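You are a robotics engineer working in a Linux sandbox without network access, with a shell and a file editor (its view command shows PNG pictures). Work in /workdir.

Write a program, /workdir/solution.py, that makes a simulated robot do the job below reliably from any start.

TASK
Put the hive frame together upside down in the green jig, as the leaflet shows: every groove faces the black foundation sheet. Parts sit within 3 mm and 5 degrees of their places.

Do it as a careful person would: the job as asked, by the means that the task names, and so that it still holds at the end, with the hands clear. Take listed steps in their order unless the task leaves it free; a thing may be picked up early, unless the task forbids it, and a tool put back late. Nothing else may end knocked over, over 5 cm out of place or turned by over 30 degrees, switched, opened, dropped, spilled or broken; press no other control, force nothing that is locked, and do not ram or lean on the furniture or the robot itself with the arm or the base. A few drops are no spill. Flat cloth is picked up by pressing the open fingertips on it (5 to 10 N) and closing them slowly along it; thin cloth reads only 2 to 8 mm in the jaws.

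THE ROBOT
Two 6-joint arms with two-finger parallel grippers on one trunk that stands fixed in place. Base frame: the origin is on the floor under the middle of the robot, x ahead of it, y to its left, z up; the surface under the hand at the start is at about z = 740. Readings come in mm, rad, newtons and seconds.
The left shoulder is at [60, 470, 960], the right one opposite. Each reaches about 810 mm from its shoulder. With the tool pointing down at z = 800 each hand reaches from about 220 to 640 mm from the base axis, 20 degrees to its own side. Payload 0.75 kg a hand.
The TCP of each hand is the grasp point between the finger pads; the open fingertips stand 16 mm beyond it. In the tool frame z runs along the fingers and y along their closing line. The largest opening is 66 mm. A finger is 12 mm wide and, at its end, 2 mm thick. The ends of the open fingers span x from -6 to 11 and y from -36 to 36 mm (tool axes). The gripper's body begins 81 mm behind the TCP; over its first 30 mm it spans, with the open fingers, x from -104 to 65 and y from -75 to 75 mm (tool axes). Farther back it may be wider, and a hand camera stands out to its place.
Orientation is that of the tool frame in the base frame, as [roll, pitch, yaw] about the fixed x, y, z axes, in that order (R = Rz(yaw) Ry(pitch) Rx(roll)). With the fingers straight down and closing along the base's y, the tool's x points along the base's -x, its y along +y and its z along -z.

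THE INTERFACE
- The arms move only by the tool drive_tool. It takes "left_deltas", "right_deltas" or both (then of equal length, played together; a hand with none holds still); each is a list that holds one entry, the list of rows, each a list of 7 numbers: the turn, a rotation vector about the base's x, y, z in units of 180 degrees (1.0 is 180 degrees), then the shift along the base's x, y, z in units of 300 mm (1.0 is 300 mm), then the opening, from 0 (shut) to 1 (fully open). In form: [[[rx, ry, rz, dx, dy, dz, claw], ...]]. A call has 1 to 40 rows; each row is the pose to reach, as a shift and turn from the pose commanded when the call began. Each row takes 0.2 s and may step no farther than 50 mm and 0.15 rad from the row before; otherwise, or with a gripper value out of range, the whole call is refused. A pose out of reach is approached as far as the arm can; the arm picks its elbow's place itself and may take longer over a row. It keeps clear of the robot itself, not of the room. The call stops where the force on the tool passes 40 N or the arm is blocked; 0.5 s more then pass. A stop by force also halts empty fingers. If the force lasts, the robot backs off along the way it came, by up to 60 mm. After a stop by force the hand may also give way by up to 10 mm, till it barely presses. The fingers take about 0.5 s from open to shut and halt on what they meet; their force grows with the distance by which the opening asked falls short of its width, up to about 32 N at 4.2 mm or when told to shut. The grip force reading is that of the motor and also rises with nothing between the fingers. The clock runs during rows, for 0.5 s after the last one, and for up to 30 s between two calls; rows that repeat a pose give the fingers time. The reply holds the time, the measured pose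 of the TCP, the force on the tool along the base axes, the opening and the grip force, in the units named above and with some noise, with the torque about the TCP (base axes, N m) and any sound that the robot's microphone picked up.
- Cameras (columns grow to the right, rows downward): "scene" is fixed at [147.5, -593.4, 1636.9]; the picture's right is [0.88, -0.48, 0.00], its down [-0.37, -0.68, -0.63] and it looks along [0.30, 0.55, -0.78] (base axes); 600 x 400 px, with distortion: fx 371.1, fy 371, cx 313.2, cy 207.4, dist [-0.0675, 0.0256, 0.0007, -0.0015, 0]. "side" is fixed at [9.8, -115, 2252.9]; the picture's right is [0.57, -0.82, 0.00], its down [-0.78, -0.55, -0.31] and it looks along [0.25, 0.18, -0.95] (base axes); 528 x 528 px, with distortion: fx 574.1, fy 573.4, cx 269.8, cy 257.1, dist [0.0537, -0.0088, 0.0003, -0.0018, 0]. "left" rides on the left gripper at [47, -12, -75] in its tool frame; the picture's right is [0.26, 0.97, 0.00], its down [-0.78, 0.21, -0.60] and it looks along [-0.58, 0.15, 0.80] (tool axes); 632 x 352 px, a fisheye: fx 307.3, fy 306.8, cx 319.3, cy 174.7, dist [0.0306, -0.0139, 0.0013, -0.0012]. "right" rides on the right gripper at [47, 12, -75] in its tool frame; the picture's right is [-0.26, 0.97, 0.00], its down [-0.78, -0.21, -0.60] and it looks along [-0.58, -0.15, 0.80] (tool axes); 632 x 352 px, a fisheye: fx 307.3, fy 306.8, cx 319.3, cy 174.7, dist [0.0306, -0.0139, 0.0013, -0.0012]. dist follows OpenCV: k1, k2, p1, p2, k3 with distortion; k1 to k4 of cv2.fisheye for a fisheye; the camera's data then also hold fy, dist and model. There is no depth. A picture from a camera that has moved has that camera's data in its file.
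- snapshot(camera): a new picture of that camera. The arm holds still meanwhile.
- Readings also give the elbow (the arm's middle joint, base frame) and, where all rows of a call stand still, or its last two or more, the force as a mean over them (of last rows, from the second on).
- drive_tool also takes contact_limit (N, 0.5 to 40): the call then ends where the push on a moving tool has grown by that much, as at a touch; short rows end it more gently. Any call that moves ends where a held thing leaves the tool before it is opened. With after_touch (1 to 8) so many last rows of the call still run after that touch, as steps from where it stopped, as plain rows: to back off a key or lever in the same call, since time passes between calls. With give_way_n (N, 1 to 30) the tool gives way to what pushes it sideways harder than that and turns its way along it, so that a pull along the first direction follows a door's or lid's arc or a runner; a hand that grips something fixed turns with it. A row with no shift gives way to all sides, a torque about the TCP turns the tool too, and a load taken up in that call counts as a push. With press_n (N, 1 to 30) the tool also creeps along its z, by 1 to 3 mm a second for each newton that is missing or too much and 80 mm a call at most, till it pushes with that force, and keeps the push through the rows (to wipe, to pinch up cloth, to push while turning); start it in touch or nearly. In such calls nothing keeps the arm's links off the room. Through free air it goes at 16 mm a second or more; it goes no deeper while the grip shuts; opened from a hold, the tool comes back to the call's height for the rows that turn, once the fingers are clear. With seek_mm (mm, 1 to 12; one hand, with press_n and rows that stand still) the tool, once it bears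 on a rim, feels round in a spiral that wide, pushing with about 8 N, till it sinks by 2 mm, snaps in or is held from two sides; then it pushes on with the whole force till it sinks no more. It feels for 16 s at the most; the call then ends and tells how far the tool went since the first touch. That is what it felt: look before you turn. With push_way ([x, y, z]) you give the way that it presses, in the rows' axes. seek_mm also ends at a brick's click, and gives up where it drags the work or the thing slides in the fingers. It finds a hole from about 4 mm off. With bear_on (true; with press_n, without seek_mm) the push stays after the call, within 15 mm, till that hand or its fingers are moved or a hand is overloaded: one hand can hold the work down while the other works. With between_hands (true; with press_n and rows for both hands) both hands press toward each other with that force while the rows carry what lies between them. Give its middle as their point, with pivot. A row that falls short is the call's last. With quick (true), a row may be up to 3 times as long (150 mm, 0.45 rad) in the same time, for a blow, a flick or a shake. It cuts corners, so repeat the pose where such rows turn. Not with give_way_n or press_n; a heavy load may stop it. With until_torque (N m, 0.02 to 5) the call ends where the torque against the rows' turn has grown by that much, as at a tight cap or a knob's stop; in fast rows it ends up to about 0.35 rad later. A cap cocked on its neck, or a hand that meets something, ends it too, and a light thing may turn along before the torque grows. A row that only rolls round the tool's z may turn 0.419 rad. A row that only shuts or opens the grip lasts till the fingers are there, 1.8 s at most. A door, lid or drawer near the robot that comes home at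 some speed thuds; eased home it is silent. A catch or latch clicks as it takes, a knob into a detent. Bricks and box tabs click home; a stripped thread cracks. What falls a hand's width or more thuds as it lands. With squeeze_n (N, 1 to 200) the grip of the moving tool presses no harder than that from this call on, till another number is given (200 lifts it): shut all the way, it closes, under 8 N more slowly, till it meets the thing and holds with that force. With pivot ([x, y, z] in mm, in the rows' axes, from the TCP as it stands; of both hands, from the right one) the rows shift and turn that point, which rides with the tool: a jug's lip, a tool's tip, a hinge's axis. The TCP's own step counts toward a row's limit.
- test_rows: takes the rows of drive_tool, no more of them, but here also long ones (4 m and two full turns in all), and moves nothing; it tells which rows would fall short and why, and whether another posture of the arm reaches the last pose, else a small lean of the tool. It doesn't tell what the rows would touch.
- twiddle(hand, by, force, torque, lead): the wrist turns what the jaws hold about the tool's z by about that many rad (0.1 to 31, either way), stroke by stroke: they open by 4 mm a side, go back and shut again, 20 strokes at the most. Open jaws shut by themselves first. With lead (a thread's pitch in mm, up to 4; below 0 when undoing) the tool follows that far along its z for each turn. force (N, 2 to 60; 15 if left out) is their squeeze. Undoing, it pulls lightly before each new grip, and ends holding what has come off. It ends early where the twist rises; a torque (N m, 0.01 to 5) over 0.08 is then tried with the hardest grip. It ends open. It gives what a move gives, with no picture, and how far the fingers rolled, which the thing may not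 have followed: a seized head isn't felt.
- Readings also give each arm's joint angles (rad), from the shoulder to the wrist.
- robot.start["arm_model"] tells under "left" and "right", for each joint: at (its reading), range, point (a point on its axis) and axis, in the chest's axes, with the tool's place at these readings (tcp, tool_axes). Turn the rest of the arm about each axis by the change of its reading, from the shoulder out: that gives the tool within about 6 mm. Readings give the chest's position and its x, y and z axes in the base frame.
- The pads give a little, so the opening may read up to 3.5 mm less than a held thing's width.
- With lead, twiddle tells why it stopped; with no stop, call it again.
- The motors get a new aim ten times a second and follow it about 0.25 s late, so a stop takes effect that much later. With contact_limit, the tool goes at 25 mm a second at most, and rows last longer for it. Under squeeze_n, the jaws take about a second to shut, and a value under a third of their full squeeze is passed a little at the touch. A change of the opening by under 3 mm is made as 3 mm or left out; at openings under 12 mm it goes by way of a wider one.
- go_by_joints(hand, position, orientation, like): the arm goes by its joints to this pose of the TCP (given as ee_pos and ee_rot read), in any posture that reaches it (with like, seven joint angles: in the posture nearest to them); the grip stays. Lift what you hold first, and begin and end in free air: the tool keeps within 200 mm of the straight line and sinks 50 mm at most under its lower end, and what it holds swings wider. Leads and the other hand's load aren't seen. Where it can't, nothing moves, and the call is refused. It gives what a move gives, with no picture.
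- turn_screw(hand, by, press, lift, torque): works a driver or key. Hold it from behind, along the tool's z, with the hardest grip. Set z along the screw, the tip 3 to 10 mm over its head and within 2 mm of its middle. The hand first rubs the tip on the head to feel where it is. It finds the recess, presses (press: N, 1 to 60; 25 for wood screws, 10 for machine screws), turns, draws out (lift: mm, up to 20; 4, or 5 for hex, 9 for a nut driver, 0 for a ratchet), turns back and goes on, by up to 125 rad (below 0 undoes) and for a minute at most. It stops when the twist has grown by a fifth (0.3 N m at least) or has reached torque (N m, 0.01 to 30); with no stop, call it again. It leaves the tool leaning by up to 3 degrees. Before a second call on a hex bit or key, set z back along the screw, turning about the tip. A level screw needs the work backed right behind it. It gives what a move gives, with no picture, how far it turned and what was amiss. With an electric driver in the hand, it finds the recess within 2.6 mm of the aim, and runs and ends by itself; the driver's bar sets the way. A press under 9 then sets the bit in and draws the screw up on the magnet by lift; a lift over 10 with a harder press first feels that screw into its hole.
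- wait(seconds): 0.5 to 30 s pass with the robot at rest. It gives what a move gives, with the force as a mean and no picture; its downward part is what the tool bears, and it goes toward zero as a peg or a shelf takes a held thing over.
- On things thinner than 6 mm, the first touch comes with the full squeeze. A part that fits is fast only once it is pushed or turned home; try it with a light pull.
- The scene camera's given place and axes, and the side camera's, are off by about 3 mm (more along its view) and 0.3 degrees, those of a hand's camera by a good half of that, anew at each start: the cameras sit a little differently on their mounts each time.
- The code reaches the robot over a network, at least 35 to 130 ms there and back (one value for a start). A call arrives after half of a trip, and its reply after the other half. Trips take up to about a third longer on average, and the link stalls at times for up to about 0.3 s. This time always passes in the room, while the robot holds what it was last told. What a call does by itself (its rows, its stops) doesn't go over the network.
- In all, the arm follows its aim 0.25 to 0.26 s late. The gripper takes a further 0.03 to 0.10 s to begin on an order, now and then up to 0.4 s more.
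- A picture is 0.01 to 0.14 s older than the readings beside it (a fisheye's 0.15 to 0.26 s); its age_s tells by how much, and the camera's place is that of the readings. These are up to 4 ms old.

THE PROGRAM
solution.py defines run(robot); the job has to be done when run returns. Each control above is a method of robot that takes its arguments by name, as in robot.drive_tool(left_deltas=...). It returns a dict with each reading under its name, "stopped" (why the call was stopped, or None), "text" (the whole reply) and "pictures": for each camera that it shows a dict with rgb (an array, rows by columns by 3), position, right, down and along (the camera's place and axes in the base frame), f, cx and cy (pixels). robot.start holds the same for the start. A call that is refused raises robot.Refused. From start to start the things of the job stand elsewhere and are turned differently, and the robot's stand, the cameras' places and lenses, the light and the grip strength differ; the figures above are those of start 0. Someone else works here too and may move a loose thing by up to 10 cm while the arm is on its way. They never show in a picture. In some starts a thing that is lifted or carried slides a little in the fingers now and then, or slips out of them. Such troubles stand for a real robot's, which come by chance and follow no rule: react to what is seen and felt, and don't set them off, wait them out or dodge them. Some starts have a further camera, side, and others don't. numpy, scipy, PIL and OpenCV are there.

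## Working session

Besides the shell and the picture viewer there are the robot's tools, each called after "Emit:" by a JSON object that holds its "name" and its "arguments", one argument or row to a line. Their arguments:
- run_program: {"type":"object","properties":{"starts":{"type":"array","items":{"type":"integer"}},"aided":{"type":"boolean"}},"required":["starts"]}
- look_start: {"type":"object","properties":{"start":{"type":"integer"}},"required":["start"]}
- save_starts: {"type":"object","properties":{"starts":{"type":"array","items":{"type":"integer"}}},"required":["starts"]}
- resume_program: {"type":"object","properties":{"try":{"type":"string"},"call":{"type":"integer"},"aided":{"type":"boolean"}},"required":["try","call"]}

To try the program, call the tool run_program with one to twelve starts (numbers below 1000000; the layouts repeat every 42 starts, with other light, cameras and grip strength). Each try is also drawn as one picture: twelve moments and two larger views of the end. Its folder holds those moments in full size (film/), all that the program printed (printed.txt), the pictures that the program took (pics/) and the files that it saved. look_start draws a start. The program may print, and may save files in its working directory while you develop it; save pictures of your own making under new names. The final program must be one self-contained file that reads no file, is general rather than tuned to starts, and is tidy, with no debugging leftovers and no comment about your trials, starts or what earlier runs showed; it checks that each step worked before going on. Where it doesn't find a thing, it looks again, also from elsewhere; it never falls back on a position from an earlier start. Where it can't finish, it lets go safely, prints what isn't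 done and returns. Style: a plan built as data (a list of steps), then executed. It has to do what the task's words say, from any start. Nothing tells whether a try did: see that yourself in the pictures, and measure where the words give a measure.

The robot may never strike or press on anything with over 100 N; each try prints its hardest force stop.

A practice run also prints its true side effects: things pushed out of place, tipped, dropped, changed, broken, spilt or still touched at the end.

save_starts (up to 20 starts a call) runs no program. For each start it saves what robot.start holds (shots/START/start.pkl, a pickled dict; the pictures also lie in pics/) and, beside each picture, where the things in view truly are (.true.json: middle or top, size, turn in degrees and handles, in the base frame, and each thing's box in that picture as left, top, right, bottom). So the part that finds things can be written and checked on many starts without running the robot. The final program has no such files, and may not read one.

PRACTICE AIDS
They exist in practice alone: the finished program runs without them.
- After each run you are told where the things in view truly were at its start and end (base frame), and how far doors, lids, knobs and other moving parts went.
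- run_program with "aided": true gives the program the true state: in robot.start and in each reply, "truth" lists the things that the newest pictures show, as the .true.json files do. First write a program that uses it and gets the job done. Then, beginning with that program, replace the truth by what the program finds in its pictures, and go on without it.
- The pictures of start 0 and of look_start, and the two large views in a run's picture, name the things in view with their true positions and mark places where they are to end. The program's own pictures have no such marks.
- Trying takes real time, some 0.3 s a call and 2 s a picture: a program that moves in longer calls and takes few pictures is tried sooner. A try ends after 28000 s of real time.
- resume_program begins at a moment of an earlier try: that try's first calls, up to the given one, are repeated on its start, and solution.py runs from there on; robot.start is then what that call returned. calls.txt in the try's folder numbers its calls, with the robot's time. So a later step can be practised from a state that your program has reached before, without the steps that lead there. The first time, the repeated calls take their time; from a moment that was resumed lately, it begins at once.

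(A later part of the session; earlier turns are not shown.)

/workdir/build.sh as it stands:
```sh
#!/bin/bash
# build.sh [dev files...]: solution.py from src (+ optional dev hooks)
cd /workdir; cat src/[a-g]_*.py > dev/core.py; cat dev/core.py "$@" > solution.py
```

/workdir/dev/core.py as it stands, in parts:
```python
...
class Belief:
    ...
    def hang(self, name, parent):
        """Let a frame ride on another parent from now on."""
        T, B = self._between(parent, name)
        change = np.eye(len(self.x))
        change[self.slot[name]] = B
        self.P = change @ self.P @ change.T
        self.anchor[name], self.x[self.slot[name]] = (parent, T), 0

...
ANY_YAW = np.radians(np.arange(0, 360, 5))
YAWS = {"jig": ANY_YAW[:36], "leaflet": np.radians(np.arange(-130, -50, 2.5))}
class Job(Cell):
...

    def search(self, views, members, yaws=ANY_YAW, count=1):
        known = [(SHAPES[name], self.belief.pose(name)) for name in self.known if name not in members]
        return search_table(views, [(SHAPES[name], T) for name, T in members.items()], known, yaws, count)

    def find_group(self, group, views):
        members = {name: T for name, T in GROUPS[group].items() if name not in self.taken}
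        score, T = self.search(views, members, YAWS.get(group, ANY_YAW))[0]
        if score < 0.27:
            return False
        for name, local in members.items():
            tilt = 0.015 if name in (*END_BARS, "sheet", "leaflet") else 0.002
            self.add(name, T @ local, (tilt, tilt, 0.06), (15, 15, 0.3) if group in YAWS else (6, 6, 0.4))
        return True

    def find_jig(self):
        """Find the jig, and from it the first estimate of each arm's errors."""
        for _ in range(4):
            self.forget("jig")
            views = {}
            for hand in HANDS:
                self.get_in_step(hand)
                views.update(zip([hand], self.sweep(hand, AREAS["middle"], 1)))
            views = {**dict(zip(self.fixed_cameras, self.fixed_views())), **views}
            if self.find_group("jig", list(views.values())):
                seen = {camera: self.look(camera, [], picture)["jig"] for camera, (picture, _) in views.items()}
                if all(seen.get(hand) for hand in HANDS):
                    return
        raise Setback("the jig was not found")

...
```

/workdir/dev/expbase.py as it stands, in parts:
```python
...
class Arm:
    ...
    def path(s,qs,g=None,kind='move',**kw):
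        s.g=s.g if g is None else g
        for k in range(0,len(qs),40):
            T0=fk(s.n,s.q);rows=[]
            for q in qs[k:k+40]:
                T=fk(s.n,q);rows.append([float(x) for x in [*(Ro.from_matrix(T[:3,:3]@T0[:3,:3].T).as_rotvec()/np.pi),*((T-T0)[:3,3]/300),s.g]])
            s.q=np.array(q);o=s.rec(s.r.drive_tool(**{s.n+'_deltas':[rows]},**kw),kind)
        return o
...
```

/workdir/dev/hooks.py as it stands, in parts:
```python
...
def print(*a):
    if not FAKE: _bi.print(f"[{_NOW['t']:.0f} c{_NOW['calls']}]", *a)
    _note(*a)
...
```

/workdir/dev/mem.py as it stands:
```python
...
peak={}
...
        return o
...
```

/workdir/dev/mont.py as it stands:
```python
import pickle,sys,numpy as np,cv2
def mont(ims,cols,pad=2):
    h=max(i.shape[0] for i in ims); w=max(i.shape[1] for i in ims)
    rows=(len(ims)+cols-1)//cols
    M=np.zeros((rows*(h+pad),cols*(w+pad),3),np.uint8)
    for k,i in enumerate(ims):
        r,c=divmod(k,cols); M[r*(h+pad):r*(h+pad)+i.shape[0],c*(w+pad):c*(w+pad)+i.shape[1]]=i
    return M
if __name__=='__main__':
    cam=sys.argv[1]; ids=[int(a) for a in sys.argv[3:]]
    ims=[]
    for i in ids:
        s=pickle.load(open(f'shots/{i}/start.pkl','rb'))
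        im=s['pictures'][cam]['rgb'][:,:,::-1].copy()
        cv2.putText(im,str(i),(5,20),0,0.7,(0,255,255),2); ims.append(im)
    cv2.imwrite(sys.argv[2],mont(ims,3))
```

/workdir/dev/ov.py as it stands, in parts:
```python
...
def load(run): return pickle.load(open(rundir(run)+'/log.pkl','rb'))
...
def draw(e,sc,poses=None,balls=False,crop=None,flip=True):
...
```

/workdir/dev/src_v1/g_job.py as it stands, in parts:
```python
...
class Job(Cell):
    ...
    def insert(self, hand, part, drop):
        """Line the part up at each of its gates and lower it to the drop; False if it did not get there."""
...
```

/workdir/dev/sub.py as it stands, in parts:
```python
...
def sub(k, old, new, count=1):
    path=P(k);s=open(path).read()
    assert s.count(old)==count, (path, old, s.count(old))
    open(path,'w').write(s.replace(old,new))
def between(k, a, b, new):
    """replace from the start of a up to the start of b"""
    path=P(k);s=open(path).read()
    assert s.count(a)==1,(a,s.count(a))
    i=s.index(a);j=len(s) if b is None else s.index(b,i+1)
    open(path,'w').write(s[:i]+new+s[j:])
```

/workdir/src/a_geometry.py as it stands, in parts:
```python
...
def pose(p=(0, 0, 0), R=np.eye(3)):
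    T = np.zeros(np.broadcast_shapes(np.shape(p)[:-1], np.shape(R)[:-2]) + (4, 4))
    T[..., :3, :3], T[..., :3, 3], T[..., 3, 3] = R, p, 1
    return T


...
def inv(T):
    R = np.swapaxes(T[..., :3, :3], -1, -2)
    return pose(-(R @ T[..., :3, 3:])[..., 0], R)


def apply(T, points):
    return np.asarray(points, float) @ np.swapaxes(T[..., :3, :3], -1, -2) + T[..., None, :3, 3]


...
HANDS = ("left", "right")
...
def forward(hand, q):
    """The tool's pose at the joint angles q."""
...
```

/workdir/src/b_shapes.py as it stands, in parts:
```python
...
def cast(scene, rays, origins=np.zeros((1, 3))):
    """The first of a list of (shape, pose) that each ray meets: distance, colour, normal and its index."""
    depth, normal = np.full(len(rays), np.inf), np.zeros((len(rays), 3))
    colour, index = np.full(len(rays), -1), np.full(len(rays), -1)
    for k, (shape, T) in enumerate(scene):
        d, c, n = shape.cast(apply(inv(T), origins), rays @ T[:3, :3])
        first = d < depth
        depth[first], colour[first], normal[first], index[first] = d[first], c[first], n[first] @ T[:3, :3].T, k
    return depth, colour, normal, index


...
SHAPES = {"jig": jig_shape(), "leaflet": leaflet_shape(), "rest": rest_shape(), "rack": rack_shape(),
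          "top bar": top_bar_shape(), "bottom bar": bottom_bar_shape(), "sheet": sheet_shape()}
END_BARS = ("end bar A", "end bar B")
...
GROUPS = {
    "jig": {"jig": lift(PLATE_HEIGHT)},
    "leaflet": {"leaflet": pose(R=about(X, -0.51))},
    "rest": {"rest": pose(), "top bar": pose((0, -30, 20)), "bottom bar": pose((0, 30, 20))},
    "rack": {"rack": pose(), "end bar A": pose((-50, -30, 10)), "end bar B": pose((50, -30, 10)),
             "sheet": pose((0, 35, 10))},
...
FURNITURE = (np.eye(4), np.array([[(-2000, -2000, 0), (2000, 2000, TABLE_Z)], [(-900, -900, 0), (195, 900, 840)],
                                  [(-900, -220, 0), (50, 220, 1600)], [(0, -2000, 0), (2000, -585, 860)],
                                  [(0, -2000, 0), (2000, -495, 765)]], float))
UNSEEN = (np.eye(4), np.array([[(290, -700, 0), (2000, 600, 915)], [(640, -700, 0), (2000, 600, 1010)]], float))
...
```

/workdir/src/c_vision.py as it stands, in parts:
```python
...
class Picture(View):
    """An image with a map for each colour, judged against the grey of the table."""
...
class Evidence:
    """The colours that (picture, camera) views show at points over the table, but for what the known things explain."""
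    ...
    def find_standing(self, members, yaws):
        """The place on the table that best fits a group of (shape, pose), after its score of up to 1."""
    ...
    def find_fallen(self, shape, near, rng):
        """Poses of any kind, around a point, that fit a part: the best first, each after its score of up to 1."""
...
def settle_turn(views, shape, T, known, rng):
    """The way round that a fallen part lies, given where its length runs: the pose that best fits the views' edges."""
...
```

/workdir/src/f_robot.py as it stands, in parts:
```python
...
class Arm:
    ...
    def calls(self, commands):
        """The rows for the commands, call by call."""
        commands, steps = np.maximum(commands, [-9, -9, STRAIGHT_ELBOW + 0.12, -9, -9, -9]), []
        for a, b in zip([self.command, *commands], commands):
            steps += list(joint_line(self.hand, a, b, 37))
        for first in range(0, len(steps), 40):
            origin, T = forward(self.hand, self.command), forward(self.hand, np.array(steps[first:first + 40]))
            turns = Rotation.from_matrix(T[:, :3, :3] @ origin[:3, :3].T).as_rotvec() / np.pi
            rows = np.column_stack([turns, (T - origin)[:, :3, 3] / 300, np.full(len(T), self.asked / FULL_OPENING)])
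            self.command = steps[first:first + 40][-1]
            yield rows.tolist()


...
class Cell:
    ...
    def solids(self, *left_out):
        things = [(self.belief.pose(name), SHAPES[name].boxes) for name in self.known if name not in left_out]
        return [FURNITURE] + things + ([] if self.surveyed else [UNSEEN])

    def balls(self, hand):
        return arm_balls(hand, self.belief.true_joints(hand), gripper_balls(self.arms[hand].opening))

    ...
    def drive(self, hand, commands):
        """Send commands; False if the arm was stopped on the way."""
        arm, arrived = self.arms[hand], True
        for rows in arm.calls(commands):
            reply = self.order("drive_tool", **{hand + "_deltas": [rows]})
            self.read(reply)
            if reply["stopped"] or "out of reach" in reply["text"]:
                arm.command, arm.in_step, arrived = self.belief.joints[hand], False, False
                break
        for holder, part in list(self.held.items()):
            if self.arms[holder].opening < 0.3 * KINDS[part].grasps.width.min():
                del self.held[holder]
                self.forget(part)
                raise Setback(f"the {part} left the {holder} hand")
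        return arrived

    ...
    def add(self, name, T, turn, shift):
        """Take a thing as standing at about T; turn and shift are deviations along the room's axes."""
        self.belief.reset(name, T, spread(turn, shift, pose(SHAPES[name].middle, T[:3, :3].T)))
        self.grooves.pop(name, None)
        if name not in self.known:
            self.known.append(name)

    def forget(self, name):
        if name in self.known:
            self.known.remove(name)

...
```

```bash
cd /workdir && cat dev/hooks.py dev/ov.py dev/sub.py; ls dev runs | head -150
```

```text
# ===== development hooks =====
import pickle as _pk, time as _tm, copy as _cp, traceback as _tb
SAVE, FAKE = True, None
_LOG, _MOV, _D = [], [], [0]
_NOW = {"t": 0.0, "calls": 0}
np.set_printoptions(precision=2, suppress=True, linewidth=200)
import builtins as _bi
_TXT = []
def _note(*a):
    if FAKE: _bi.print(*a)
    else: _TXT.append(" ".join(map(str, a)))
def print(*a):
    if not FAKE: _bi.print(f"[{_NOW['t']:.0f} c{_NOW['calls']}]", *a)
    _note(*a)
def _say(*a): _note(f"[{_NOW['t']:6.1f} c{_NOW['calls']}]" + "  " * _D[0], *a)
def _brief(v):
    if isinstance(v, Grasps): return f"G(p={v.tool[..., :3, 3].round(0)} z={v.tool[..., :3, 2].round(1)} x={v.tool[..., :3, 0].round(1)} w={v.width} c={v.cost:.2f})"
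    if isinstance(v, np.ndarray) and v.shape == (4, 4): return f"T{v[:3, 3].round(1)}"
    if isinstance(v, Way): return "Way(c=%.2f s=%.0f roll=%.2f drop=%.0f)" % v
    if isinstance(v, float): return f"{v:.1f}"
    if isinstance(v, tuple): return "(" + ", ".join(_brief(x) for x in v) + ")"
    if isinstance(v, (list, dict, Picture)) and len(str(v)) > 80: return type(v).__name__
    return str(v)
def _trace(cls, name):
    if not hasattr(cls, name): return
    f = getattr(cls, name)
    def g(self, *a, **k):
        _say(name, *[_brief(x) for x in a]); _D[0] += 1; t = _tm.process_time()
        try: r = f(self, *a, **k)
        finally: _D[0] -= 1
        if r is not None or name.startswith("choose"): _say(f"  {name} ->", _brief(r), f"({_tm.process_time() - t:.1f}s cpu)")
        return r
    setattr(cls, name, g)
_seated = Job.is_seated
def _seated2(self, part):
    s, t = self.offset_from(part, self.seat(part)); r = _seated(self, part)
    if norm(s) < 60: _say("seated?", part, r, s.round(1), "%.1f deg" % np.degrees(t))
    return r
Job.is_seated = _seated2
for _n in TRACED if "TRACED" in globals() else "find_group inspect locate choose_grasp choose_hand_over close_in let_go hand_over watch lower put park grip rediscover set_down stir height give_up check".split(): _trace(Job, _n)
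_snap = Cell.snap
def _snap2(self, camera):
    real = self.robot.snapshot
    p = _snap(self, camera)
    return p
_develop = Cell.develop
def _develop2(self, camera, data):
    p = _develop(self, camera, data); p.id = len(_LOG)
    _LOG.append(dict(cam=camera, data=dict(data), t=_NOW["t"], call=_NOW["calls"], balls=p.balls, grey=p.grey, fits=[], known=list(self.known), held=dict(self.held),
                     before={n: self.belief.relative((camera, "camera"), n) for n in self.known}, eye=self.belief.pose((camera, "camera")), joints=dict(self.belief.joints)))
    return p
Cell.develop = _develop2
_fit_shape = fit_shape
_FITS = []
def fit_shape(picture, shape, guess, covariance, others, rng):
    f = _fit_shape(picture, shape, guess, covariance, others, rng)
    _FITS.append(None if f is None else (f, surprise(f, guess, covariance)))
    return f
_measure = Cell.measure
def _measure2(self, camera, picture, name, *a, **k):
    _FITS.clear(); before = self.belief.relative((camera, "camera"), name)[0]
    r = _measure(self, camera, picture, name, *a, **k)
    after = self.belief.relative((camera, "camera"), name)[0]
    _LOG[picture.id]["fits"].append((name, r, list(_FITS)))
    _LOG[picture.id]["after"] = {n: self.belief.relative((camera, "camera"), n)[0] for n in self.known}
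    if any(_FITS):
        m = [SHAPES[name].middle]
        _say(f"  #{picture.id} {camera} {name}: {r}", " | ".join(f"n{f.seen:.0f} m{f.matched:.2f} f{f.filled:.2f} s{s:.0f}" for f, s in filter(None, _FITS)),
             "moved", (apply(after, m) - apply(before, m))[0].round(1), f"g{self.grooves.get(name, 0):.1f}" if name in self.grooves else "")
    return r
Cell.measure = _measure2
_creep = Cell.creep
def _off(self, hand, T, point): return ((self.belief.pose(hand) - T) @ np.r_[point, 1])[:3]
def _creep2(self, hand, T, onward, point=np.zeros(3), *a, **k):
    c = _NOW["calls"]; _TR.clear(); _TR.append((T, point))
    try: r = _creep(self, hand, T, onward, point, *a, **k)
    finally: tr = _TR[1:]; _TR.clear()
    _say("creep", hand, r, "q3 %.2f" % self.belief.joints[hand][2], "turn", np.degrees(untwist(self.belief.pose(hand) @ inv(T))[:3]).round(1), " ".join(tr[-14:]))
    return r
Cell.creep = _creep2
_TR = []
_follow = Cell.follow
def _follow2(self, hand, *a, **k):
    r = _follow(self, hand, *a, **k)
    if _TR: _TR.append("(%.1f %.1f %.0f)" % tuple(_off(self, hand, *_TR[0])))
    return r
Cell.follow = _follow2
class _Spy:
    def __init__(self, robot): self._r = robot; self.start = robot.start; self.Refused = robot.Refused
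    def __getattr__(self, name):
        f = getattr(self._r, name)
        def g(**k):
            o = f(**k); _NOW["calls"] += 1; _NOW["t"] = o.get("t", _NOW["t"])
            if name != "snapshot":
                _MOV.append(dict(name=name, args=k, call=_NOW["calls"], read={a: b for a, b in o.items() if a != "pictures"}))
                x = [l for l in o["text"].split("\n") if l and not any(l.startswith(p) for p in ("t:", "left_", "right_", "chest", "right joints", "left joints"))]
                if x or o["stopped"]: _say("** ", name, list(k), x, o["stopped"])
            elif o.get("truth"): _MOV.append(dict(name=name, call=_NOW["calls"], truth=o["truth"]))
            return o
        return g
_init = Cell.__init__
def _init2(self, robot):
    global JOB
    JOB = self; _init(self, robot)
Cell.__init__ = _init2
_run = run
def run(robot):
    _LOG.clear(); _MOV.clear(); _TXT.clear(); _NOW.update(t=0.0, calls=0)
    try: _run(_Spy(robot))
    except Exception: print(_tb.format_exc())
    finally:
        b = JOB.belief
        for n in JOB.known: _note("END", n, apply(b.pose(n), [SHAPES[n].middle])[0].round(1), apply(b.relative("jig", n)[0], [SHAPES[n].middle])[0].round(1) if "jig" in JOB.known else "")
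        for h in HANDS: _note("END", h, np.degrees(b.x[b.slot[h, "offset"]]).round(2), np.degrees(b.x[b.slot[h, "sag"]]).round(2))
        if SAVE:
            open("trace.txt", "w").write("\n".join(_TXT) + "\n")
            for e in _LOG: e["fits"] = [(n, r, [None if f is None else (tuple(f[0]), f[1]) for f in fs]) for n, r, fs in e["fits"]]
            _pk.dump(_LOG, open("log.pkl", "wb")); _pk.dump(_MOV, open("mov.pkl", "wb"))
"""ov.py run out.png scale cols ids... : pictures with the model (after) drawn in"""
import sys,pickle,glob;sys.path.insert(0,'/workdir/dev')
from core import *
from mont import mont
from servo import rundir
def load(run): return pickle.load(open(rundir(run)+'/log.pkl','rb'))
CL={'jig':(255,0,255),'top bar':(0,255,255),'bottom bar':(255,255,0),'sheet':(0,0,255),'end bar A':(255,128,0),'end bar B':(0,128,255),'rack':(0,255,0),'rest':(0,255,0),'leaflet':(255,0,0)}
def draw(e,sc,poses=None,balls=False,crop=None,flip=True):
    im=cv2.resize(e['data']['rgb'][:,:,::-1].copy(),None,fx=sc,fy=sc,interpolation=cv2.INTER_CUBIC)
    p=Picture(e['data'],e['eye'],e['balls'],e['grey'])
    if poses is None: poses=e.get('after') or {n:v[0] for n,v in e['before'].items()}
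    for n,T in poses.items():
        o=outline(p,SHAPES[n],T,[(SHAPES[m],U) for m,U in poses.items() if m!=n])
        for uv in p.lens.project(apply(T,o.points)):
            u,v=((uv+.5)*sc-.5).round().astype(int);im[v:v+(1 if sc<2 else 2),u:u+(1 if sc<2 else 2)]=CL[n]
    if crop: x0,y0,x1,y1=[int(c*sc) for c in crop];im=im[y0:y1,x0:x1].copy()
    if flip and e['cam'] in HANDS: im=im[::-1,::-1].copy()
    return im
if __name__=='__main__':
    L=load(sys.argv[1]);sc=float(sys.argv[3]);ims=[]
    ids=[]
    for a in sys.argv[5:]:
        if '-' in a: x,y=a.split('-');ids+=[str(i) for i in range(int(x),min(int(y)+1,len(L)))]
        else: ids.append(a)
    for a in ids:
        i=int(a.rstrip('rb'));e=L[i]
        im=draw(e,sc,{} if a.endswith('r') else {n:v[0] for n,v in e['before'].items()} if a.endswith('b') else None)
        cv2.putText(im,f"{a} {e['cam']}",(5,20),0,0.7,(0,255,255),2);ims.append(im)
    cv2.imwrite('/workdir/view/'+sys.argv[2].split('/')[-1],mont(ims,int(sys.argv[4])))
import glob
def P(k): return glob.glob(f'/workdir/src/{k}_*.py')[0] if len(k)==1 else k
def sub(k, old, new, count=1):
    path=P(k);s=open(path).read()
    assert s.count(old)==count, (path, old, s.count(old))
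    open(path,'w').write(s.replace(old,new))
def between(k, a, b, new):
    """replace from the start of a up to the start of b"""
    path=P(k);s=open(path).read()
    assert s.count(a)==1,(a,s.count(a))
    i=s.index(a);j=len(s) if b is None else s.index(b,i+1)
    open(path,'w').write(s[:i]+new+s[j:])
dev:
b1.pkl
b1.py
brief.sh
bundle.py
colstat.py
core.py
dry.py
exp1.py
exp10.py
exp11.py
exp3.py
exp4.py
exp5.py
exp6.py
exp7.py
exp8.py
exp9.py
expbase.py
f1.py
f10.py
f2.py
f3.py
f4.py
f5.py
f6.py
f7.py
f8.py
f9.py
fake.py
g1.py
gr.py
hooks.py
j1.py
j2.py
j3.py
j4.py
j5.py
j6.py
jigdist.py
jigs.pkl
jrows.pkl
k1.py
kin.py
lab.py
lab2.py
lab3.py
last_exp_solution.py
lf.py
mask0.pkl
mem.py
mk11.py
mkmask.py
models.py
mont.py
ov.py
p4.py
plot.py
r1.py
reach.py
refit.py
resid.py
servo.py
showlog.py
src_v1
src_v2
sub.py
summ.py
t.py
t2.py
vis.py
wh.py

runs:
004_start3
005_start0
006_start0
007_start0
008_start0
009_start0
010_start0
011_start0
012_start0
013_start0
014_start0
015_start0
015_start5
015_start7
016_start0
017_start0
017_start7
018_start1
018_start2
018_start3
018_start4
018_start5
018_start7
019_start10
019_start12
019_start16
019_start18
019_start19
019_start20
019_start23
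019_start28
019_start29
019_start30
019_start31
019_start4
```

```bash
cd /workdir && cat > /tmp/e1.py <<'EOF'
import sys; sys.path.insert(0,'/workdir/dev')
from sub import *
sub('b','''        first = d < depth
        depth[first], colour[first], normal[first], index[first] = d[first], c[first], n[first] @ T[:3, :3].T, k
''','''        hit = d < depth
        depth[hit], colour[hit], normal[hit], index[hit] = d[hit], c[hit], n[hit] @ T[:3, :3].T, k
''')
sub('f','''        for first in range(0, len(steps), 40):
            origin, T = forward(self.hand, self.command), forward(self.hand, np.array(steps[first:first + 40]))
''','''        for batch in np.split(np.array(steps), range(40, len(steps), 40)):
            origin, T = forward(self.hand, self.command), forward(self.hand, batch)
''')
sub('f','''            self.command = steps[first:first + 40][-1]
''','''            self.command = batch[-1]
''')
sub('f','''    def balls(self, hand):
''','''    def things(self, *left_out):
        return [(SHAPES[name], self.belief.pose(name)) for name in self.known if name not in left_out]

    def balls(self, hand):
''')
sub('f','''        things = [(self.belief.pose(name), SHAPES[name].boxes) for name in self.known if name not in left_out]
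        return [FURNITURE] + things + ([] if self.surveyed else [UNSEEN])
''','''        things = [(T, shape.boxes) for shape, T in self.things(*left_out)]
        return [FURNITURE] + things + ([] if self.surveyed else [UNSEEN])
''')
sub('f','''                del self.held[holder]
                self.forget(part)
''','''                self.belief.hang(self.held.pop(holder), None)
                self.forget(part)
''')
between('g','    def search(self, views','    def find_jig(self):','''    def find_group(self, group, views):
        members = {name: T for name, T in GROUPS[group].items() if name not in self.taken}
        score, T = Evidence(views, self.things(*members)).find_standing(
            [(SHAPES[name], local) for name, local in members.items()], YAWS.get(group, ANY_YAW))
        if score < 0.27:
            return False
        for name, local in members.items():
            tilt = 0.015 if name in (*END_BARS, "sheet", "leaflet") else 0.002
            self.add(name, T @ local, (tilt, tilt, 0.06), (15, 15, 0.3) if group in YAWS else (6, 6, 0.4))
        return True

''')
EOF
python3 /tmp/e1.py; cat dev/lf.py; cat dev/mem.py; cat dev/fake.py
```

```text
import sys;sys.path.insert(0,'/workdir/dev')
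from ov import *
for run in sys.argv[1:]:
    L=load(run);n=next(i for i,e in enumerate(L) if 'leaflet' in e['known'])
    views=[(Picture(e['data'],e['eye'],e['balls'],e['grey']),e['eye']) for e in L[4:n+2] ]
    known=[(SHAPES['jig'],L[n]['eye']@L[n]['before']['jig'][0])]
    for g in ('leaflet','rest','rack'):
        mem=[(SHAPES[k],T) for k,T in GROUPS[g].items()]
        r=search_table(views,mem,known,YAWS.get(g,ANY_YAW),2);known+=[(s,r[0][1]@T) for s,T in mem]
        e=L[min(n+4,len(L)-1)];T=e['eye']@e['before'][g][0]
        print(run,g,[(round(float(s),2),T[:2,3].tolist(),round(float(np.degrees(np.arctan2(T[1,0],T[0,0]))),1)) for s,T in r],'  later',T[:2,3].round(),round(np.degrees(np.arctan2(T[1,0],T[0,0])),1))
import sys,resource;sys.path.insert(0,'/workdir/dev')
import fake,core as C,tracemalloc,functools
print('import',rss())
r=fake.Fake(10);print('fake',rss())
peak={}
def wrap(mod,name):
    f=getattr(mod,name)
    def g(*a,**k):
        tracemalloc.reset_peak();b=tracemalloc.get_traced_memory()[0];o=f(*a,**k);p=(tracemalloc.get_traced_memory()[1]-b)>>20
        if p>peak.get(name,0): peak[name]=p
        return o
    setattr(mod,name,g)
for n in 'rank_views stroke_cost find_path find_meeting search_table fit_shape'.split(): wrap(C,n)
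wrap(fake.Fake,'pic');tracemalloc.start()
C.run(r);print(peak,resource.getrusage(0).ru_maxrss>>10)
"""Offline stand-in robot (kinematics + simple rendering), for bug hunting only."""
import sys, pickle, json, time, os
sys.path.insert(0,'/workdir/dev')
import numpy as np, cv2
import core as C
from core import *
class Refused(Exception): pass
def layout(n):
    th={}
    for cam in ('scene','side','left','right'):
        f=f'/workdir/shots/{n}/pics/000_{cam}.true.json'
        if os.path.exists(f):
            for t in json.load(open(f))['things']: th[t['name']]=t
    jx,jy,_=pickle.load(open('/workdir/dev/jigs.pkl','rb'))[n]
    P={}
    def grp(g,x,y,yaw):
        for name,l in GROUPS[g].items(): P[name]=pose((x,y,740),about(Z,np.radians(yaw)))@l
    grp('jig',540 if jx<565 else 590,jy,90)
    def via(g,t,dy): grp(g,*(np.array(t['centre'][:2])+(about(Z,np.radians(t['yaw']))@[0,-dy,0])[:2]),t['yaw'])
    if 'frame bottom bar' in th: via('rest',th['frame bottom bar'],30)
    else: grp('rest',520,-330,-90)
    via('rack',th['foundation sheet'],35)
    rng=np.random.default_rng(n)
    t=th.get('hive frame leaflet') or dict(centre=[P['jig'][0,3]+rng.uniform(165,250),jy+rng.uniform(-100,100)],yaw=rng.uniform(-95,-83));c=np.array(t['centre'][:2])+(about(Z,np.radians(t['yaw']))@[0,-96,0])[:2];grp('leaflet',*c,t['yaw'])
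    return P
COL=np.array([(50,130,50),(135,80,45),(215,195,150),(38,36,38),(235,230,225)],float)
class Fake:
    Refused=Refused
    def __init__(s,n,seed=0,render=True):
        s.rng=np.random.default_rng(seed+n);s.P=layout(n);s.t=0;s.npic=0;s.ncall=0
        st=pickle.load(open(f'/workdir/shots/{n}/start.pkl','rb'));s.data=st['pictures']
        s.q={h:inverse(h,tool_reading(st,h)) for h in HANDS};s.cmd={h:forward(h,s.q[h]) for h in HANDS}
        s.off={h:s.rng.normal(size=6)*[.015,.012,.015,.025,.025,.025] for h in HANDS}
        s.open={h:66. for h in HANDS};s.hold={};s.rays={}
        s.mount={h:inv(tool_reading(st,h))@camera_pose(s.data[h]) for h in HANDS}
        s.camerr={c:twist(s.rng.normal(size=6)*([.003]*3+[1.2]*3 if c in HANDS else [.004]*3+[3]*3)) for c in s.data}
        s.start=s.reply();s.start['pictures']={c:s.pic(c) for c in s.data};s.worst={}
    def tool(s,h): return forward(h,s.q[h]+s.off[h])
    def reply(s,text='',stopped=None):
        o=dict(t=s.t,text=text,stopped=stopped,pictures={})
        for h in HANDS:
            T=forward(h,s.q[h]);o[h+'_ee_pos']=np.round(T[:3,3],1).tolist();o[h+'_ee_rot']=np.round(Rotation.from_matrix(T[:3,:3]).as_euler('xyz'),3).tolist()
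            o[h+'_opening']=s.open[h];o[h+'_wrist_force']=[0,0,0];o[h+'_finger_force']=0;o[h+'_moment']=[0,0,0]
        return o
    def pic(s,c):
        d=dict(s.data[c]);L=Lens(d)
        if c in HANDS:
            R=forward(c,s.q[c])@s.mount[c];T=s.tool(c)@s.mount[c]@s.camerr[c]
            d.update(position=np.round(R[:3,3],1).tolist(),right=np.round(R[:3,0],3).tolist(),down=np.round(R[:3,1],3).tolist(),along=np.round(R[:3,2],3).tolist())
        else: T=camera_pose(d)@s.camerr[c]
        if c not in s.rays: s.rays[c]=L.rays(L.pixels(1).reshape(-1,2).astype(float))
        rays=s.rays[c];dep,col,nor,idx=cast([(SHAPES[n],inv(T)@p) for n,p in s.P.items()],rays)
        im=np.tile([105.,100,100],(len(rays),1));hit=col>=0
        sh=0.75+0.25*(nor@T[:3,:3].T@unit(np.array([-.5,.3,.8])));im[hit]=(COL[col]*sh[:,None])[hit]
        for k,(n,p) in enumerate(s.P.items()):
            if n in KINDS and KINDS[n].groove:
                m=idx==k;loc=apply(inv(p)@T,rays[m]*dep[m,None]);g=KINDS[n].groove;ac=np.cross(np.eye(3)[g.along],g.facing)
                im[np.flatnonzero(m)[(np.abs(loc@ac)<2.9)&((loc-SHAPES[n].middle)@g.facing>-1)]]*=.75
        balls=moved(inv(T),np.vstack([moved(s.tool(h),finger_balls(s.open[h])) if h==c else arm_balls(h,s.q[h]+s.off[h],gripper_balls(s.open[h])) for h in HANDS]))
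        rf=rays.astype(np.float32)
        for b in balls:
            if b[2]<-b[3]: continue
            al=rf@b[:3].astype(np.float32);m=(al>0)&(al*al>b[:3]@b[:3]-b[3]**2)&(al-b[3]<dep);im[m]=30
        im=cv2.GaussianBlur(im.reshape(*L.size[::-1],3),(0,0),.7)+s.rng.normal(size=(*L.size[::-1],3))*2
        d['rgb']=np.clip(im,0,255).astype(np.uint8);return d
    def snapshot(s,camera):
        s.npic+=1;s.t+=.2;return dict(pictures={camera:s.pic(camera)},text='',stopped=None)
    def step(s,h,T):
        c=inverse(h,T);c=c+Arm.SAG*gravity_lever(h,c)*1.1+s.rng.normal(size=6)*[.0004,.0004,.0004,.001,.001,.001]
        s.q[h]=np.clip(s.q[h],c-Arm.PLAY*1.1,c+Arm.PLAY*1.1)
        if h in s.hold and len(s.hold)==1: n,L=s.hold[h];s.P[n]=s.tool(h)@L
        heldn=[v[0] for v in s.hold.values()]
        b=arm_balls(h,s.q[h]+s.off[h],gripper_balls(s.open[h]))
        for n,sol in [('furn',FURNITURE)]+[(n,(p,SHAPES[n].boxes)) for n,p in s.P.items()]:
            if n in heldn and s.open[h]<45 and h in s.hold or n==getattr(s,'justlet',None): continue
            g=gaps(b,[sol]).min()
            if g<0 and g<s.worst.get((h,n),0)-1: s.worst[h,n]=g;print(f'   !! {h} arm in {n} {g:.1f}')
        o=OTHER[h];g=ball_gaps(b,arm_balls(o,s.q[o]+s.off[o],gripper_balls(s.open[o]))).min()
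        if g<2: print(f'   !! arms touch {g:.1f}')
        if h in s.hold:
            n=s.hold[h][0];pts=apply(s.P[n],SHAPES[n].points[::3])
            for m,p in s.P.items():
                if m==n: continue
                loc=apply(inv(p),pts);loc=loc[box_distance(loc,np.array([SHAPES[m].low,SHAPES[m].high]))<0]
                if len(loc):
                    g=min((loc@pl[:,:3].T+pl[:,3]).max(1).min() for pl in SHAPES[m].planes)
                    if g<-.8 and g<s.worst.get((n,m),0)-.5: s.worst[n,m]=g;print(f'   !! {n} in {m} {g:.1f}')
    def jaws(s,h,w):
        if w<s.open[h] and h not in s.hold and w<1:
            s.open[h]=0
            for n in KINDS:
                L=inv(s.tool(h))@s.P[n];p=apply(L,SHAPES[n].grid(3));m=(np.abs(p[:,0]-2)<7)&(p[:,2]<16)&(p[:,2]>-20)&(np.abs(p[:,1])<33)
                if m.any():
                    k=np.abs(L[1,:3]).argmax();nr=L[:3,k]*np.sign(L[1,k]);c=p[m].mean(0)
                    print(f'   grip {h} {n}: off {c[1]:.1f} mm, tilt {np.degrees(np.arccos(nr[1])):.1f}')
                    L=pose(c*[1,0,1])@twist(np.r_[np.cross(nr,[0,1,0]),0,0,0])@pose(-c)@L
                    s.hold[h]=(n,L);s.open[h]=(28.4 if n in END_BARS and k==0 else (SHAPES[n].high-SHAPES[n].low)[k])-.6;break
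        elif h in s.hold:
            if w>s.open[h]:
                n,_=s.hold.pop(h);s.open[h]=w
                if not s.hold:
                    L=inv(s.P['jig'])@s.P[n];mid=apply(L,[SHAPES[n].middle])[0]
                    z={'top bar':0,'sheet':SHEET_Z,'bottom bar':NOTCH_Z}.get(n,0)+SHAPES[n].middle[2]
                    print(f'   let go {n} at',mid.round(1),'drop',round(mid[2]-z,1),'tilt',np.degrees(np.arccos(min(1,abs(L[2,2])))).round(1))
                    s.P[n]=lift(z-mid[2])@s.P[n]
        else: s.open[h]=w
    def drive_tool(s,left_deltas=None,right_deltas=None,**kw):
        s.ncall+=1
        for h,d in (('left',left_deltas),('right',right_deltas)):
            if d is None: continue
            rows=np.array(d[0]);assert 1<=len(rows)<=40;T0=s.cmd[h];prev=T0
            Ts=[pose(T0[:3,3]+r[3:6]*300,Rotation.from_rotvec(r[:3]*np.pi).as_matrix()@T0[:3,:3]) for r in rows]
            for T,r in zip(Ts,rows):
                x=untwist(inv(prev)@T);prev=T
                if norm(x[:3])>.15 or norm(x[3:])>50 or not 0<=r[6]<=1: raise Refused(f'step {x}')
            for T,r in zip(Ts,rows):
                s.jaws(h,r[6]*66);s.step(h,T);s.cmd[h]=T;s.t+=.2
        s.t+=.6;return s.reply()
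    def go_by_joints(s,hand,position,orientation,like=None):
        s.cmd[hand]=pose(position,Rotation.from_euler('xyz',orientation).as_matrix());s.step(hand,s.cmd[hand]);s.t+=1;return s.reply()
    def wait(s,seconds): s.t+=seconds;return s.reply()
if __name__=='__main__':
    exec(open('/workdir/dev/hooks.py').read(),C.__dict__)
    for n in map(int,sys.argv[1:]):
        print('=== start',n);r=Fake(n);t=time.time();C.FAKE=r;C.SAVE=False
        C.run(r);print(f'start {n}: sim {r.t:.0f}s pics {r.npic} calls {r.ncall} cpu {time.time()-t:.0f}s')
```

```bash
cd /workdir && ls runs/019_start18; cat runs/019_start18/trace.txt | cut -c1-200 | head -120; cat dev/brief.sh
```

```text
calls.txt
film
film.png
log.pkl
mov.pkl
pics
printed.txt
solution.py
trace.txt
[  10.4 c8] find_group jig list
[  10.4 c8]   find_group -> True (0.3s cpu)
[  10.4 c8]   #2 scene jig: True n127 m0.78 f0.84 s2 moved [ -1.5 -19.   10.4] 
[  10.4 c8]   #3 side jig: True n321 m0.89 f0.97 s1 moved [5.8 0.6 1.7] 
[  10.4 c8]   #0 left jig: True n447 m0.89 f0.94 s1 moved [ 2.3 14.9  1.4] 
[  10.4 c8]   #1 right jig: True n446 m0.80 f0.87 s3 moved [10.  19.2  8.2] 
[  18.2 c10]   #4 left jig: True n452 m0.85 f0.89 s6 moved [-12.5   4.6  -0.7] 
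[  22.4 c12]   #5 left jig: True n333 m0.88 f0.93 s1 moved [-0.3 -2.7 -1.2] 
[  26.8 c14]   #6 left jig: True n242 m0.94 f0.98 s1 moved [-1.5 -0.  -0.4] 
[  26.8 c15]   #7 right jig: True n432 m0.86 f0.90 s1 moved [-0.  -0.  -0.2] 
[  39.6 c20]   #9 right jig: True n445 m0.95 f0.98 s4 moved [ 1.5 -8.2 -5.7] 
[  39.6 c22] find_group leaflet list
[  39.6 c22]   find_group -> True (0.9s cpu)
[  39.6 c22] find_group rest list
[  39.6 c22]   find_group -> True (0.6s cpu)
[  39.6 c22] find_group rack list
[  39.6 c22]   find_group -> True (1.1s cpu)
[  39.6 c22]   #10 scene jig: True n82 m0.79 f0.88 s0 moved [-0.  -0.1  0.2] 
[  39.6 c22]   #10 scene leaflet: True n70 m1.00 f1.00 s0 moved [-1.4 -4.3  1.7] 
[  39.6 c22]   #11 side jig: True n327 m0.87 f0.95 s0 moved [0.1 0.1 0.4] 
[  39.6 c22]   #11 side leaflet: True n86 m1.00 f1.00 s1 moved [ 1.8  0.  -0.3] 
[  39.6 c22] locate top bar
[  39.6 c22]   inspect right top bar
[  46.6 c24]       #12 right top bar: False n230 m0.06 f0.32 s3 | n231 m0.36 f0.47 s5 | n226 m0.04 f0.47 s12 moved [0. 0. 0.] 
[  46.6 c24]       #12 right rest: None n153 m0.45 f0.59 s0 | n153 m0.44 f0.59 s0 | n98 m0.35 f0.45 s8 moved [0. 0. 0.] 
[  46.6 c24]       #12 right bottom bar: False n225 m0.16 f0.62 s2 | n194 m0.18 f0.63 s1 | n184 m0.54 f0.78 s5 moved [0. 0. 0.] 
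[  46.6 c24]     inspect -> False (1.1s cpu)
[  46.6 c24]   rediscover top bar
[  46.6 c24]     park left
[  61.9 c28]       #13 right jig: True n25 m0.72 f0.96 s0 moved [-0.7  0.3  0.1] 
[  75.5 c31]       #14 right jig: True n357 m0.80 f0.89 s1 moved [ 1.5 -1.   0.2] 
[  78.0 c33]       #15 right jig: True n167 m0.93 f0.97 s1 moved [ 0.8 -0.7 -0.2] 
[  78.0 c35]     find_group rest list
[  78.0 c35]       find_group -> True (0.5s cpu)
[  78.0 c35]     inspect right top bar
[  82.5 c37]         #18 right top bar: True n219 m0.67 f0.81 s2 | n219 m0.67 f0.81 s2 | n315 m0.68 f0.80 s1 moved [ 8.6  1.8 -0.7] g1.0
[  82.5 c37]         #18 right rest: None n65 m0.47 f0.52 s1 | n66 m0.44 f0.50 s0 | n65 m0.44 f0.51 s0 moved [0. 0. 0.] 
[  82.5 c37]         #18 right bottom bar: True n129 m0.96 f0.97 s1 moved [-3.5  0.6  0. ] g1.0
[  82.5 c37]       inspect -> True (0.8s cpu)
[  82.5 c37] choose_grasp top bar
[  82.5 c37]   choose_grasp -> (right, G(p=[15. -0.  4.] z=[-0.  0.  1.] x=[1. 0. 0.] w=27.0 c=0.20)) (2.1s cpu)
[  82.5 c37] close_in right top bar G(p=[15. -0.  4.] z=[-0.  0.  1.] x=[1. 0. 0.] w=27.0 c=0.20) 0.0
[  87.9 c39]     #19 right jig: True n47 m0.95 f0.98 s2 moved [2.2 1.9 0.2] 
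[  87.9 c39]     #19 right top bar: True n151 m0.42 f0.78 s1 | n151 m0.42 f0.78 s0 | n173 m0.89 f0.95 s4 moved [-13.   -4.1  -3.1] g0.0
[  87.9 c39]     #19 right rest: True n76 m0.84 f0.99 s1 moved [-4.3 -1.3 -0.9] 
[  87.9 c39]     #19 right bottom bar: True n112 m0.93 f0.99 s0 moved [0.1 0.2 0. ] g2.0
[ 105.3 c48]   creep right True q3 1.71 turn [ 0.1  0.2 -0. ] (-1.8 -0.5 42) (-1.6 0.7 36) (-2.1 -0.4 31) (-1.5 -0.8 24) (-1.2 0.8 18) (-0.0 0.2 12) (0.1 -0.8 6) (-1.3 1.0 -1)
[ 105.3 c48]   grip right top bar 27.0 0.0
[ 106.9 c49]     grip -> True (0.0s cpu)
[ 108.8 c51]   #20 right rest: True n23 m0.83 f0.97 s0 moved [-0.2 -0.1 -0. ] 
[ 108.8 c51]   #20 right bottom bar: True n71 m0.93 f0.98 s0 moved [0.2 0.1 0.2] g3.0
[ 108.8 c51] choose_hand_over right top bar inf
[ 108.8 c51]   choose_hand_over -> (G(p=[-35.  -0.  18.] z=[ 0.6  0.  -0.8] x=[-0.8  0.  -0.6] w=27.0 c=2.56), T[418.  -20.5 949.5]) (0.8s cpu)
[ 108.8 c51] hand_over right top bar G(p=[-35.  -0.  18.] z=[ 0.6  0.  -0.8] x=[-0.8  0.  -0.6] w=27.0 c=2.56) T[418.  -20.5 949.5]
[ 112.2 c52]   **  drive_tool ['right_deltas'] ['stopped in row 6 (right hand): the held thing left the tool; the commanded pose is now the measured one'] stopped in row 6 (right hand): the held thing
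top bar: the top bar left the right hand
[ 112.2 c52] locate top bar
[ 112.2 c52]   rediscover top bar
[ 112.2 c52]     park left
[ 120.9 c57]       #21 right jig: True n204 m0.74 f0.82 s2 moved [-3.6  0.1  2.4] 
[ 128.5 c59]       #22 right jig: True n150 m0.87 f0.93 s0 moved [0.5 1.6 0.5] 
[ 131.9 c61]       #23 right jig: True n198 m0.83 f0.96 s0 moved [-0.3  0.2 -0.1] 
[ 131.9 c63]     inspect left top bar
[ 137.7 c65]         #26 left top bar: True n215 m0.53 f0.95 s5 | n214 m0.53 f0.95 s5 | n214 m0.45 f0.95 s2 moved [4.9 8.1 1.9] g1.0
[ 144.3 c67]         #27 left jig: True n16 m0.91 f1.00 s0 moved [-1.4 -0.6  0.7] 
[ 144.3 c67]         #27 left top bar: False n218 m0.34 f0.43 s1 | n218 m0.34 f0.43 s0 | n217 m0.35 f0.46 s3 moved [0. 0. 0.] g1.0
[ 146.9 c69]         #28 left top bar: False n226 m0.33 f0.47 s3 | n223 m0.33 f0.47 s2 | n154 m0.58 f1.00 s8 moved [0. 0. 0.] g1.0
[ 150.1 c71]         #29 left top bar: True n231 m0.29 f0.41 s0 | n230 m0.28 f0.41 s0 | n180 m0.84 f1.00 s10 moved [-20.2 -23.8  -9.1] g1.0
[ 150.1 c71]       inspect -> True (2.4s cpu)
[ 150.1 c71] choose_grasp top bar
[ 150.1 c71]   choose_grasp -> (left, G(p=[-1. -8.  9.] z=[0.2 1.  0. ] x=[-1.   0.2  0. ] w=18.7 c=0.15)) (1.5s cpu)
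[ 150.1 c71] close_in left top bar G(p=[-1. -8.  9.] z=[0.2 1.  0. ] x=[-1.   0.2  0. ] w=18.7 c=0.15) 0.0
[ 157.1 c73]     #30 left top bar: None n202 m0.42 f0.98 s2 | n130 m0.40 f0.99 s0 | n155 m0.43 f0.93 s0 moved [0. 0. 0.] g1.0
[ 175.8 c83]   creep left True q3 1.47 turn [ 0.1 -0.2 -0. ] (-5.9 -0.0 45) (-5.7 -0.4 38) (-6.9 -0.9 30) (-4.8 0.8 25) (-3.1 -1.1 19) (-1.5 -0.1 14) (-1.8 1.0 8) (0.7 0.8 3) (-0.5 -0.5 0)
[ 175.8 c83]   grip left top bar 18.7 0.0
[ 177.3 c84]     grip -> False (0.0s cpu)
[ 177.3 c84]   let_go left 18.7
top bar: the left hand missed the top bar
[ 181.3 c86] locate top bar
[ 181.3 c86]   inspect left top bar
[ 185.9 c89]       #31 left top bar: False n227 m0.27 f1.00 s1 | n226 m0.34 f1.00 s1 | n155 m0.51 f1.00 s8 moved [0. 0. 0.] g1.0
[ 185.9 c89]     inspect -> False (0.7s cpu)
[ 185.9 c89]   rediscover top bar
[ 185.9 c89]     park right
[ 207.0 c98]     inspect right top bar
[ 213.6 c100]         #37 right top bar: None n193 m0.40 f0.72 s2 | n194 m0.39 f0.71 s2 | n191 m0.40 f0.72 s1 moved [0. 0. 0.] 
[ 216.0 c102]         #38 right top bar: False n207 m0.22 f0.86 s2 | n197 m0.27 f0.85 s3 | n206 m0.25 f0.81 s1 moved [0. 0. 0.] 
[ 216.0 c102]       inspect -> False (1.3s cpu)
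[ 216.0 c102]     inspect left top bar
[ 219.9 c104]         #39 left top bar: None n220 m0.39 f0.58 s18 | n220 m0.37 f0.58 s15 | n218 m0.38 f0.57 s6 moved [0. 0. 0.] 
[ 231.1 c107]         #40 left top bar: None n212 m0.38 f0.19 s0 | n208 m0.41 f0.51 s8 | n195 m0.37 f0.56 s7 moved [0. 0. 0.] 
[ 238.3 c109]         #41 left top bar: None n200 m0.48 f0.94 s4 | n200 m0.50 f0.94 s3 | n200 m0.45 f0.94 s2 moved [0. 0. 0.] 
[ 241.0 c111]         #42 left top bar: True n229 m0.50 f1.00 s4 | n228 m0.52 f1.00 s3 | n228 m0.52 f1.00 s1 moved [8.2 6.  5.7] g1.0
[ 241.0 c111]       inspect -> True (2.9s cpu)
[ 241.0 c111] choose_grasp top bar
[ 241.0 c111]   choose_grasp -> (left, G(p=[-0. -8.  9.] z=[0. 1. 0.] x=[-1.  0.  0.] w=18.7 c=0.15)) (1.6s cpu)
[ 241.0 c111] close_in left top bar G(p=[-0. -8.  9.] z=[0. 1. 0.] x=[-1.  0.  0.] w=18.7 c=0.15) 0.0
[ 245.6 c113]     #43 left top bar: True n158 m0.64 f1.00 s6 | n160 m0.65 f1.00 s2 | n212 m0.58 f1.00 s1 moved [ 4.8 -1.3  1.2] g1.0
[ 261.9 c122]   creep left True q3 1.80 turn [-0.1  0.1  0. ] (0.5 -0.7 45) (-0.8 -0.4 38) (-0.2 -1.0 31) (1.2 -0.5 26) (-0.6 -0.2 20) (-0.5 -0.5 13) (-1.2 -0.5 7) (0.2 0.3 1)
[ 261.9 c122]   grip left top bar 18.7 0.0
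[ 263.4 c123]     grip -> False (0.0s cpu)
[ 263.4 c123]   let_go left 18.7
top bar: the left hand missed the top bar
[ 267.4 c125] locate top bar
[ 267.4 c125]   inspect left top bar
[ 273.6 c128]       #44 left top bar: None n188 m0.37 f0.55 s5 | n187 m0.37 f0.55 s1 | n179 m0.33 f0.64 s3 moved [0. 0. 0.] g1.0
[ 276.3 c130]       #45 left top bar: True n222 m0.64 f0.96 s24 | n220 m0.65 f0.95 s7 | n219 m0.69 f0.94 s1 moved [-1.1 -6.6 -2.4] g1.0
[ 276.3 c130]     inspect -> True (1.2s cpu)
[ 276.3 c130] choose_grasp top bar
[ 276.3 c130]   choose_grasp -> (left, G(p=[ 4. -7.  9.] z=[-0.5  0.9  0. ] x=[-0.9 -0.5  0. ] w=18.7 c=0.15)) (1.7s cpu)
[ 276.3 c130] close_in left top bar G(p=[ 4. -7.  9.] z=[-0.5  0.9  0. ] x=[-0.9 -0.5  0. ] w=18.7 c=0.15) 0.0
[ 282.5 c132]     #46 left top bar: True n160 m0.51 f1.00 s2 | n151 m0.58 f1.00 s2 | n150 m0.59 f1.00 s0 moved [0.8 0.  0.5] g1.0
[ 302.5 c143]   creep left True q3 1.29 turn [-0.1 -0.2  0. ] (21.4 -0.2 37) (17.1 -0.1 30) (14.9 -0.7 27) (12.2 0.6 22) (9.3 -0.6 17) (9.3 -0.1 16) (5.5 -0.9 10) (3.7 0.6 6) (1.0 0.1 1) (0.3 -0.2 1)
[ 302.5 c143]   grip left top bar 18.7 0.0
[ 304.1 c144]     grip -> False (0.0s cpu)
[ 304.1 c144]   let_go left 18.7
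top bar: the left hand missed the top bar
[ 308.0 c146] locate top bar
[ 308.0 c146]   inspect left top bar
[ 311.8 c149]       #47 left top bar: False n223 m0.03 f0.22 s3 | n215 m0.28 f0.71 s7 | n214 m0.45 f0.71 s1 moved [0. 0. 0.] g1.0
#!/bin/bash
# brief.sh run_start [width]
grep -v "#" /workdir/runs/$1/trace.txt | grep -vE "^END|(watch|inspect|grip|lower|is_seated|find_group) ->.*True|-> None|choose_hand_over [lr]|choose_grasp [tebs]|find_group|  grip " | sed -E 's/ +/ /g' | cut -c1-${2:-200}
```

```bash
cd /workdir && ./build.sh dev/hooks.py && cat > dev/ff.py <<'EOF'
import sys,time;sys.path.insert(0,'/workdir/dev')
from ov import *
run=sys.argv[1];part=sys.argv[2];ids=list(map(int,sys.argv[3:]))
L=load(run)
views=[(Picture(L[i]['data'],L[i]['eye'],L[i]['balls'],L[i]['grey']),L[i]['eye']) for i in ids]
e=L[ids[-1]];known=[(SHAPES[n],e['eye']@e['before'][n][0]) for n in e['known'] if n!=part]
close=[v for v,i in zip(views,ids) if L[i]['cam'] in HANDS]
rng=np.random.default_rng(0);t=time.time()
ims=[]
for score,T in Evidence(views,known).find_fallen(SHAPES[part],np.array([450,-250,740.]),rng):
    m=[SHAPES[part].middle]
    print('%.2f'%score,apply(T,m)[0].round(),T[:3,:3].round(2).T.tolist(),time.time()-t)
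    U=settle_turn(close,SHAPES[part],T,known,rng)
    print('   ',apply(U,m)[0].round(),U[:3,:3].round(2).T.tolist(),time.time()-t)
    if not ims:
        for i in ids[:3]:
            ims.append(draw(L[i],1.5,{part:inv(L[i]['eye'])@U}))
cv2.imwrite('view/ff.png',mont(ims,2))
EOF
OMP_NUM_THREADS=1 python3 dev/ff.py 19_18 "top bar" 21 22 23 24 25
```

```text
0.59 [ 465. -253.  758.] [[-0.44, 0.9, -0.0], [0.5, 0.25, 0.83], [0.75, 0.36, -0.56]] 1.6292073726654053
    [ 460. -251.  761.] [[-0.46, 0.89, 0.01], [-0.89, -0.45, -0.04], [-0.03, -0.03, 1.0]] 3.228787422180176
0.52 [ 494. -523.  852.] [[0.51, -0.01, -0.86], [0.34, 0.92, 0.19], [0.79, -0.39, 0.47]] 3.5505669116973877
    [ 501. -522.  856.] [[-0.5, 0.01, 0.87], [0.87, 0.01, 0.5], [-0.0, 1.0, -0.02]] 3.9034650325775146
0.39 [ 437. -283.  814.] [[0.43, -0.9, 0.07], [-0.73, -0.39, -0.56], [0.53, 0.19, -0.82]] 4.124969482421875
    [ 435. -285.  815.] [[0.41, -0.91, 0.06], [-0.26, -0.05, 0.96], [-0.87, -0.42, -0.26]] 5.559025764465332
```

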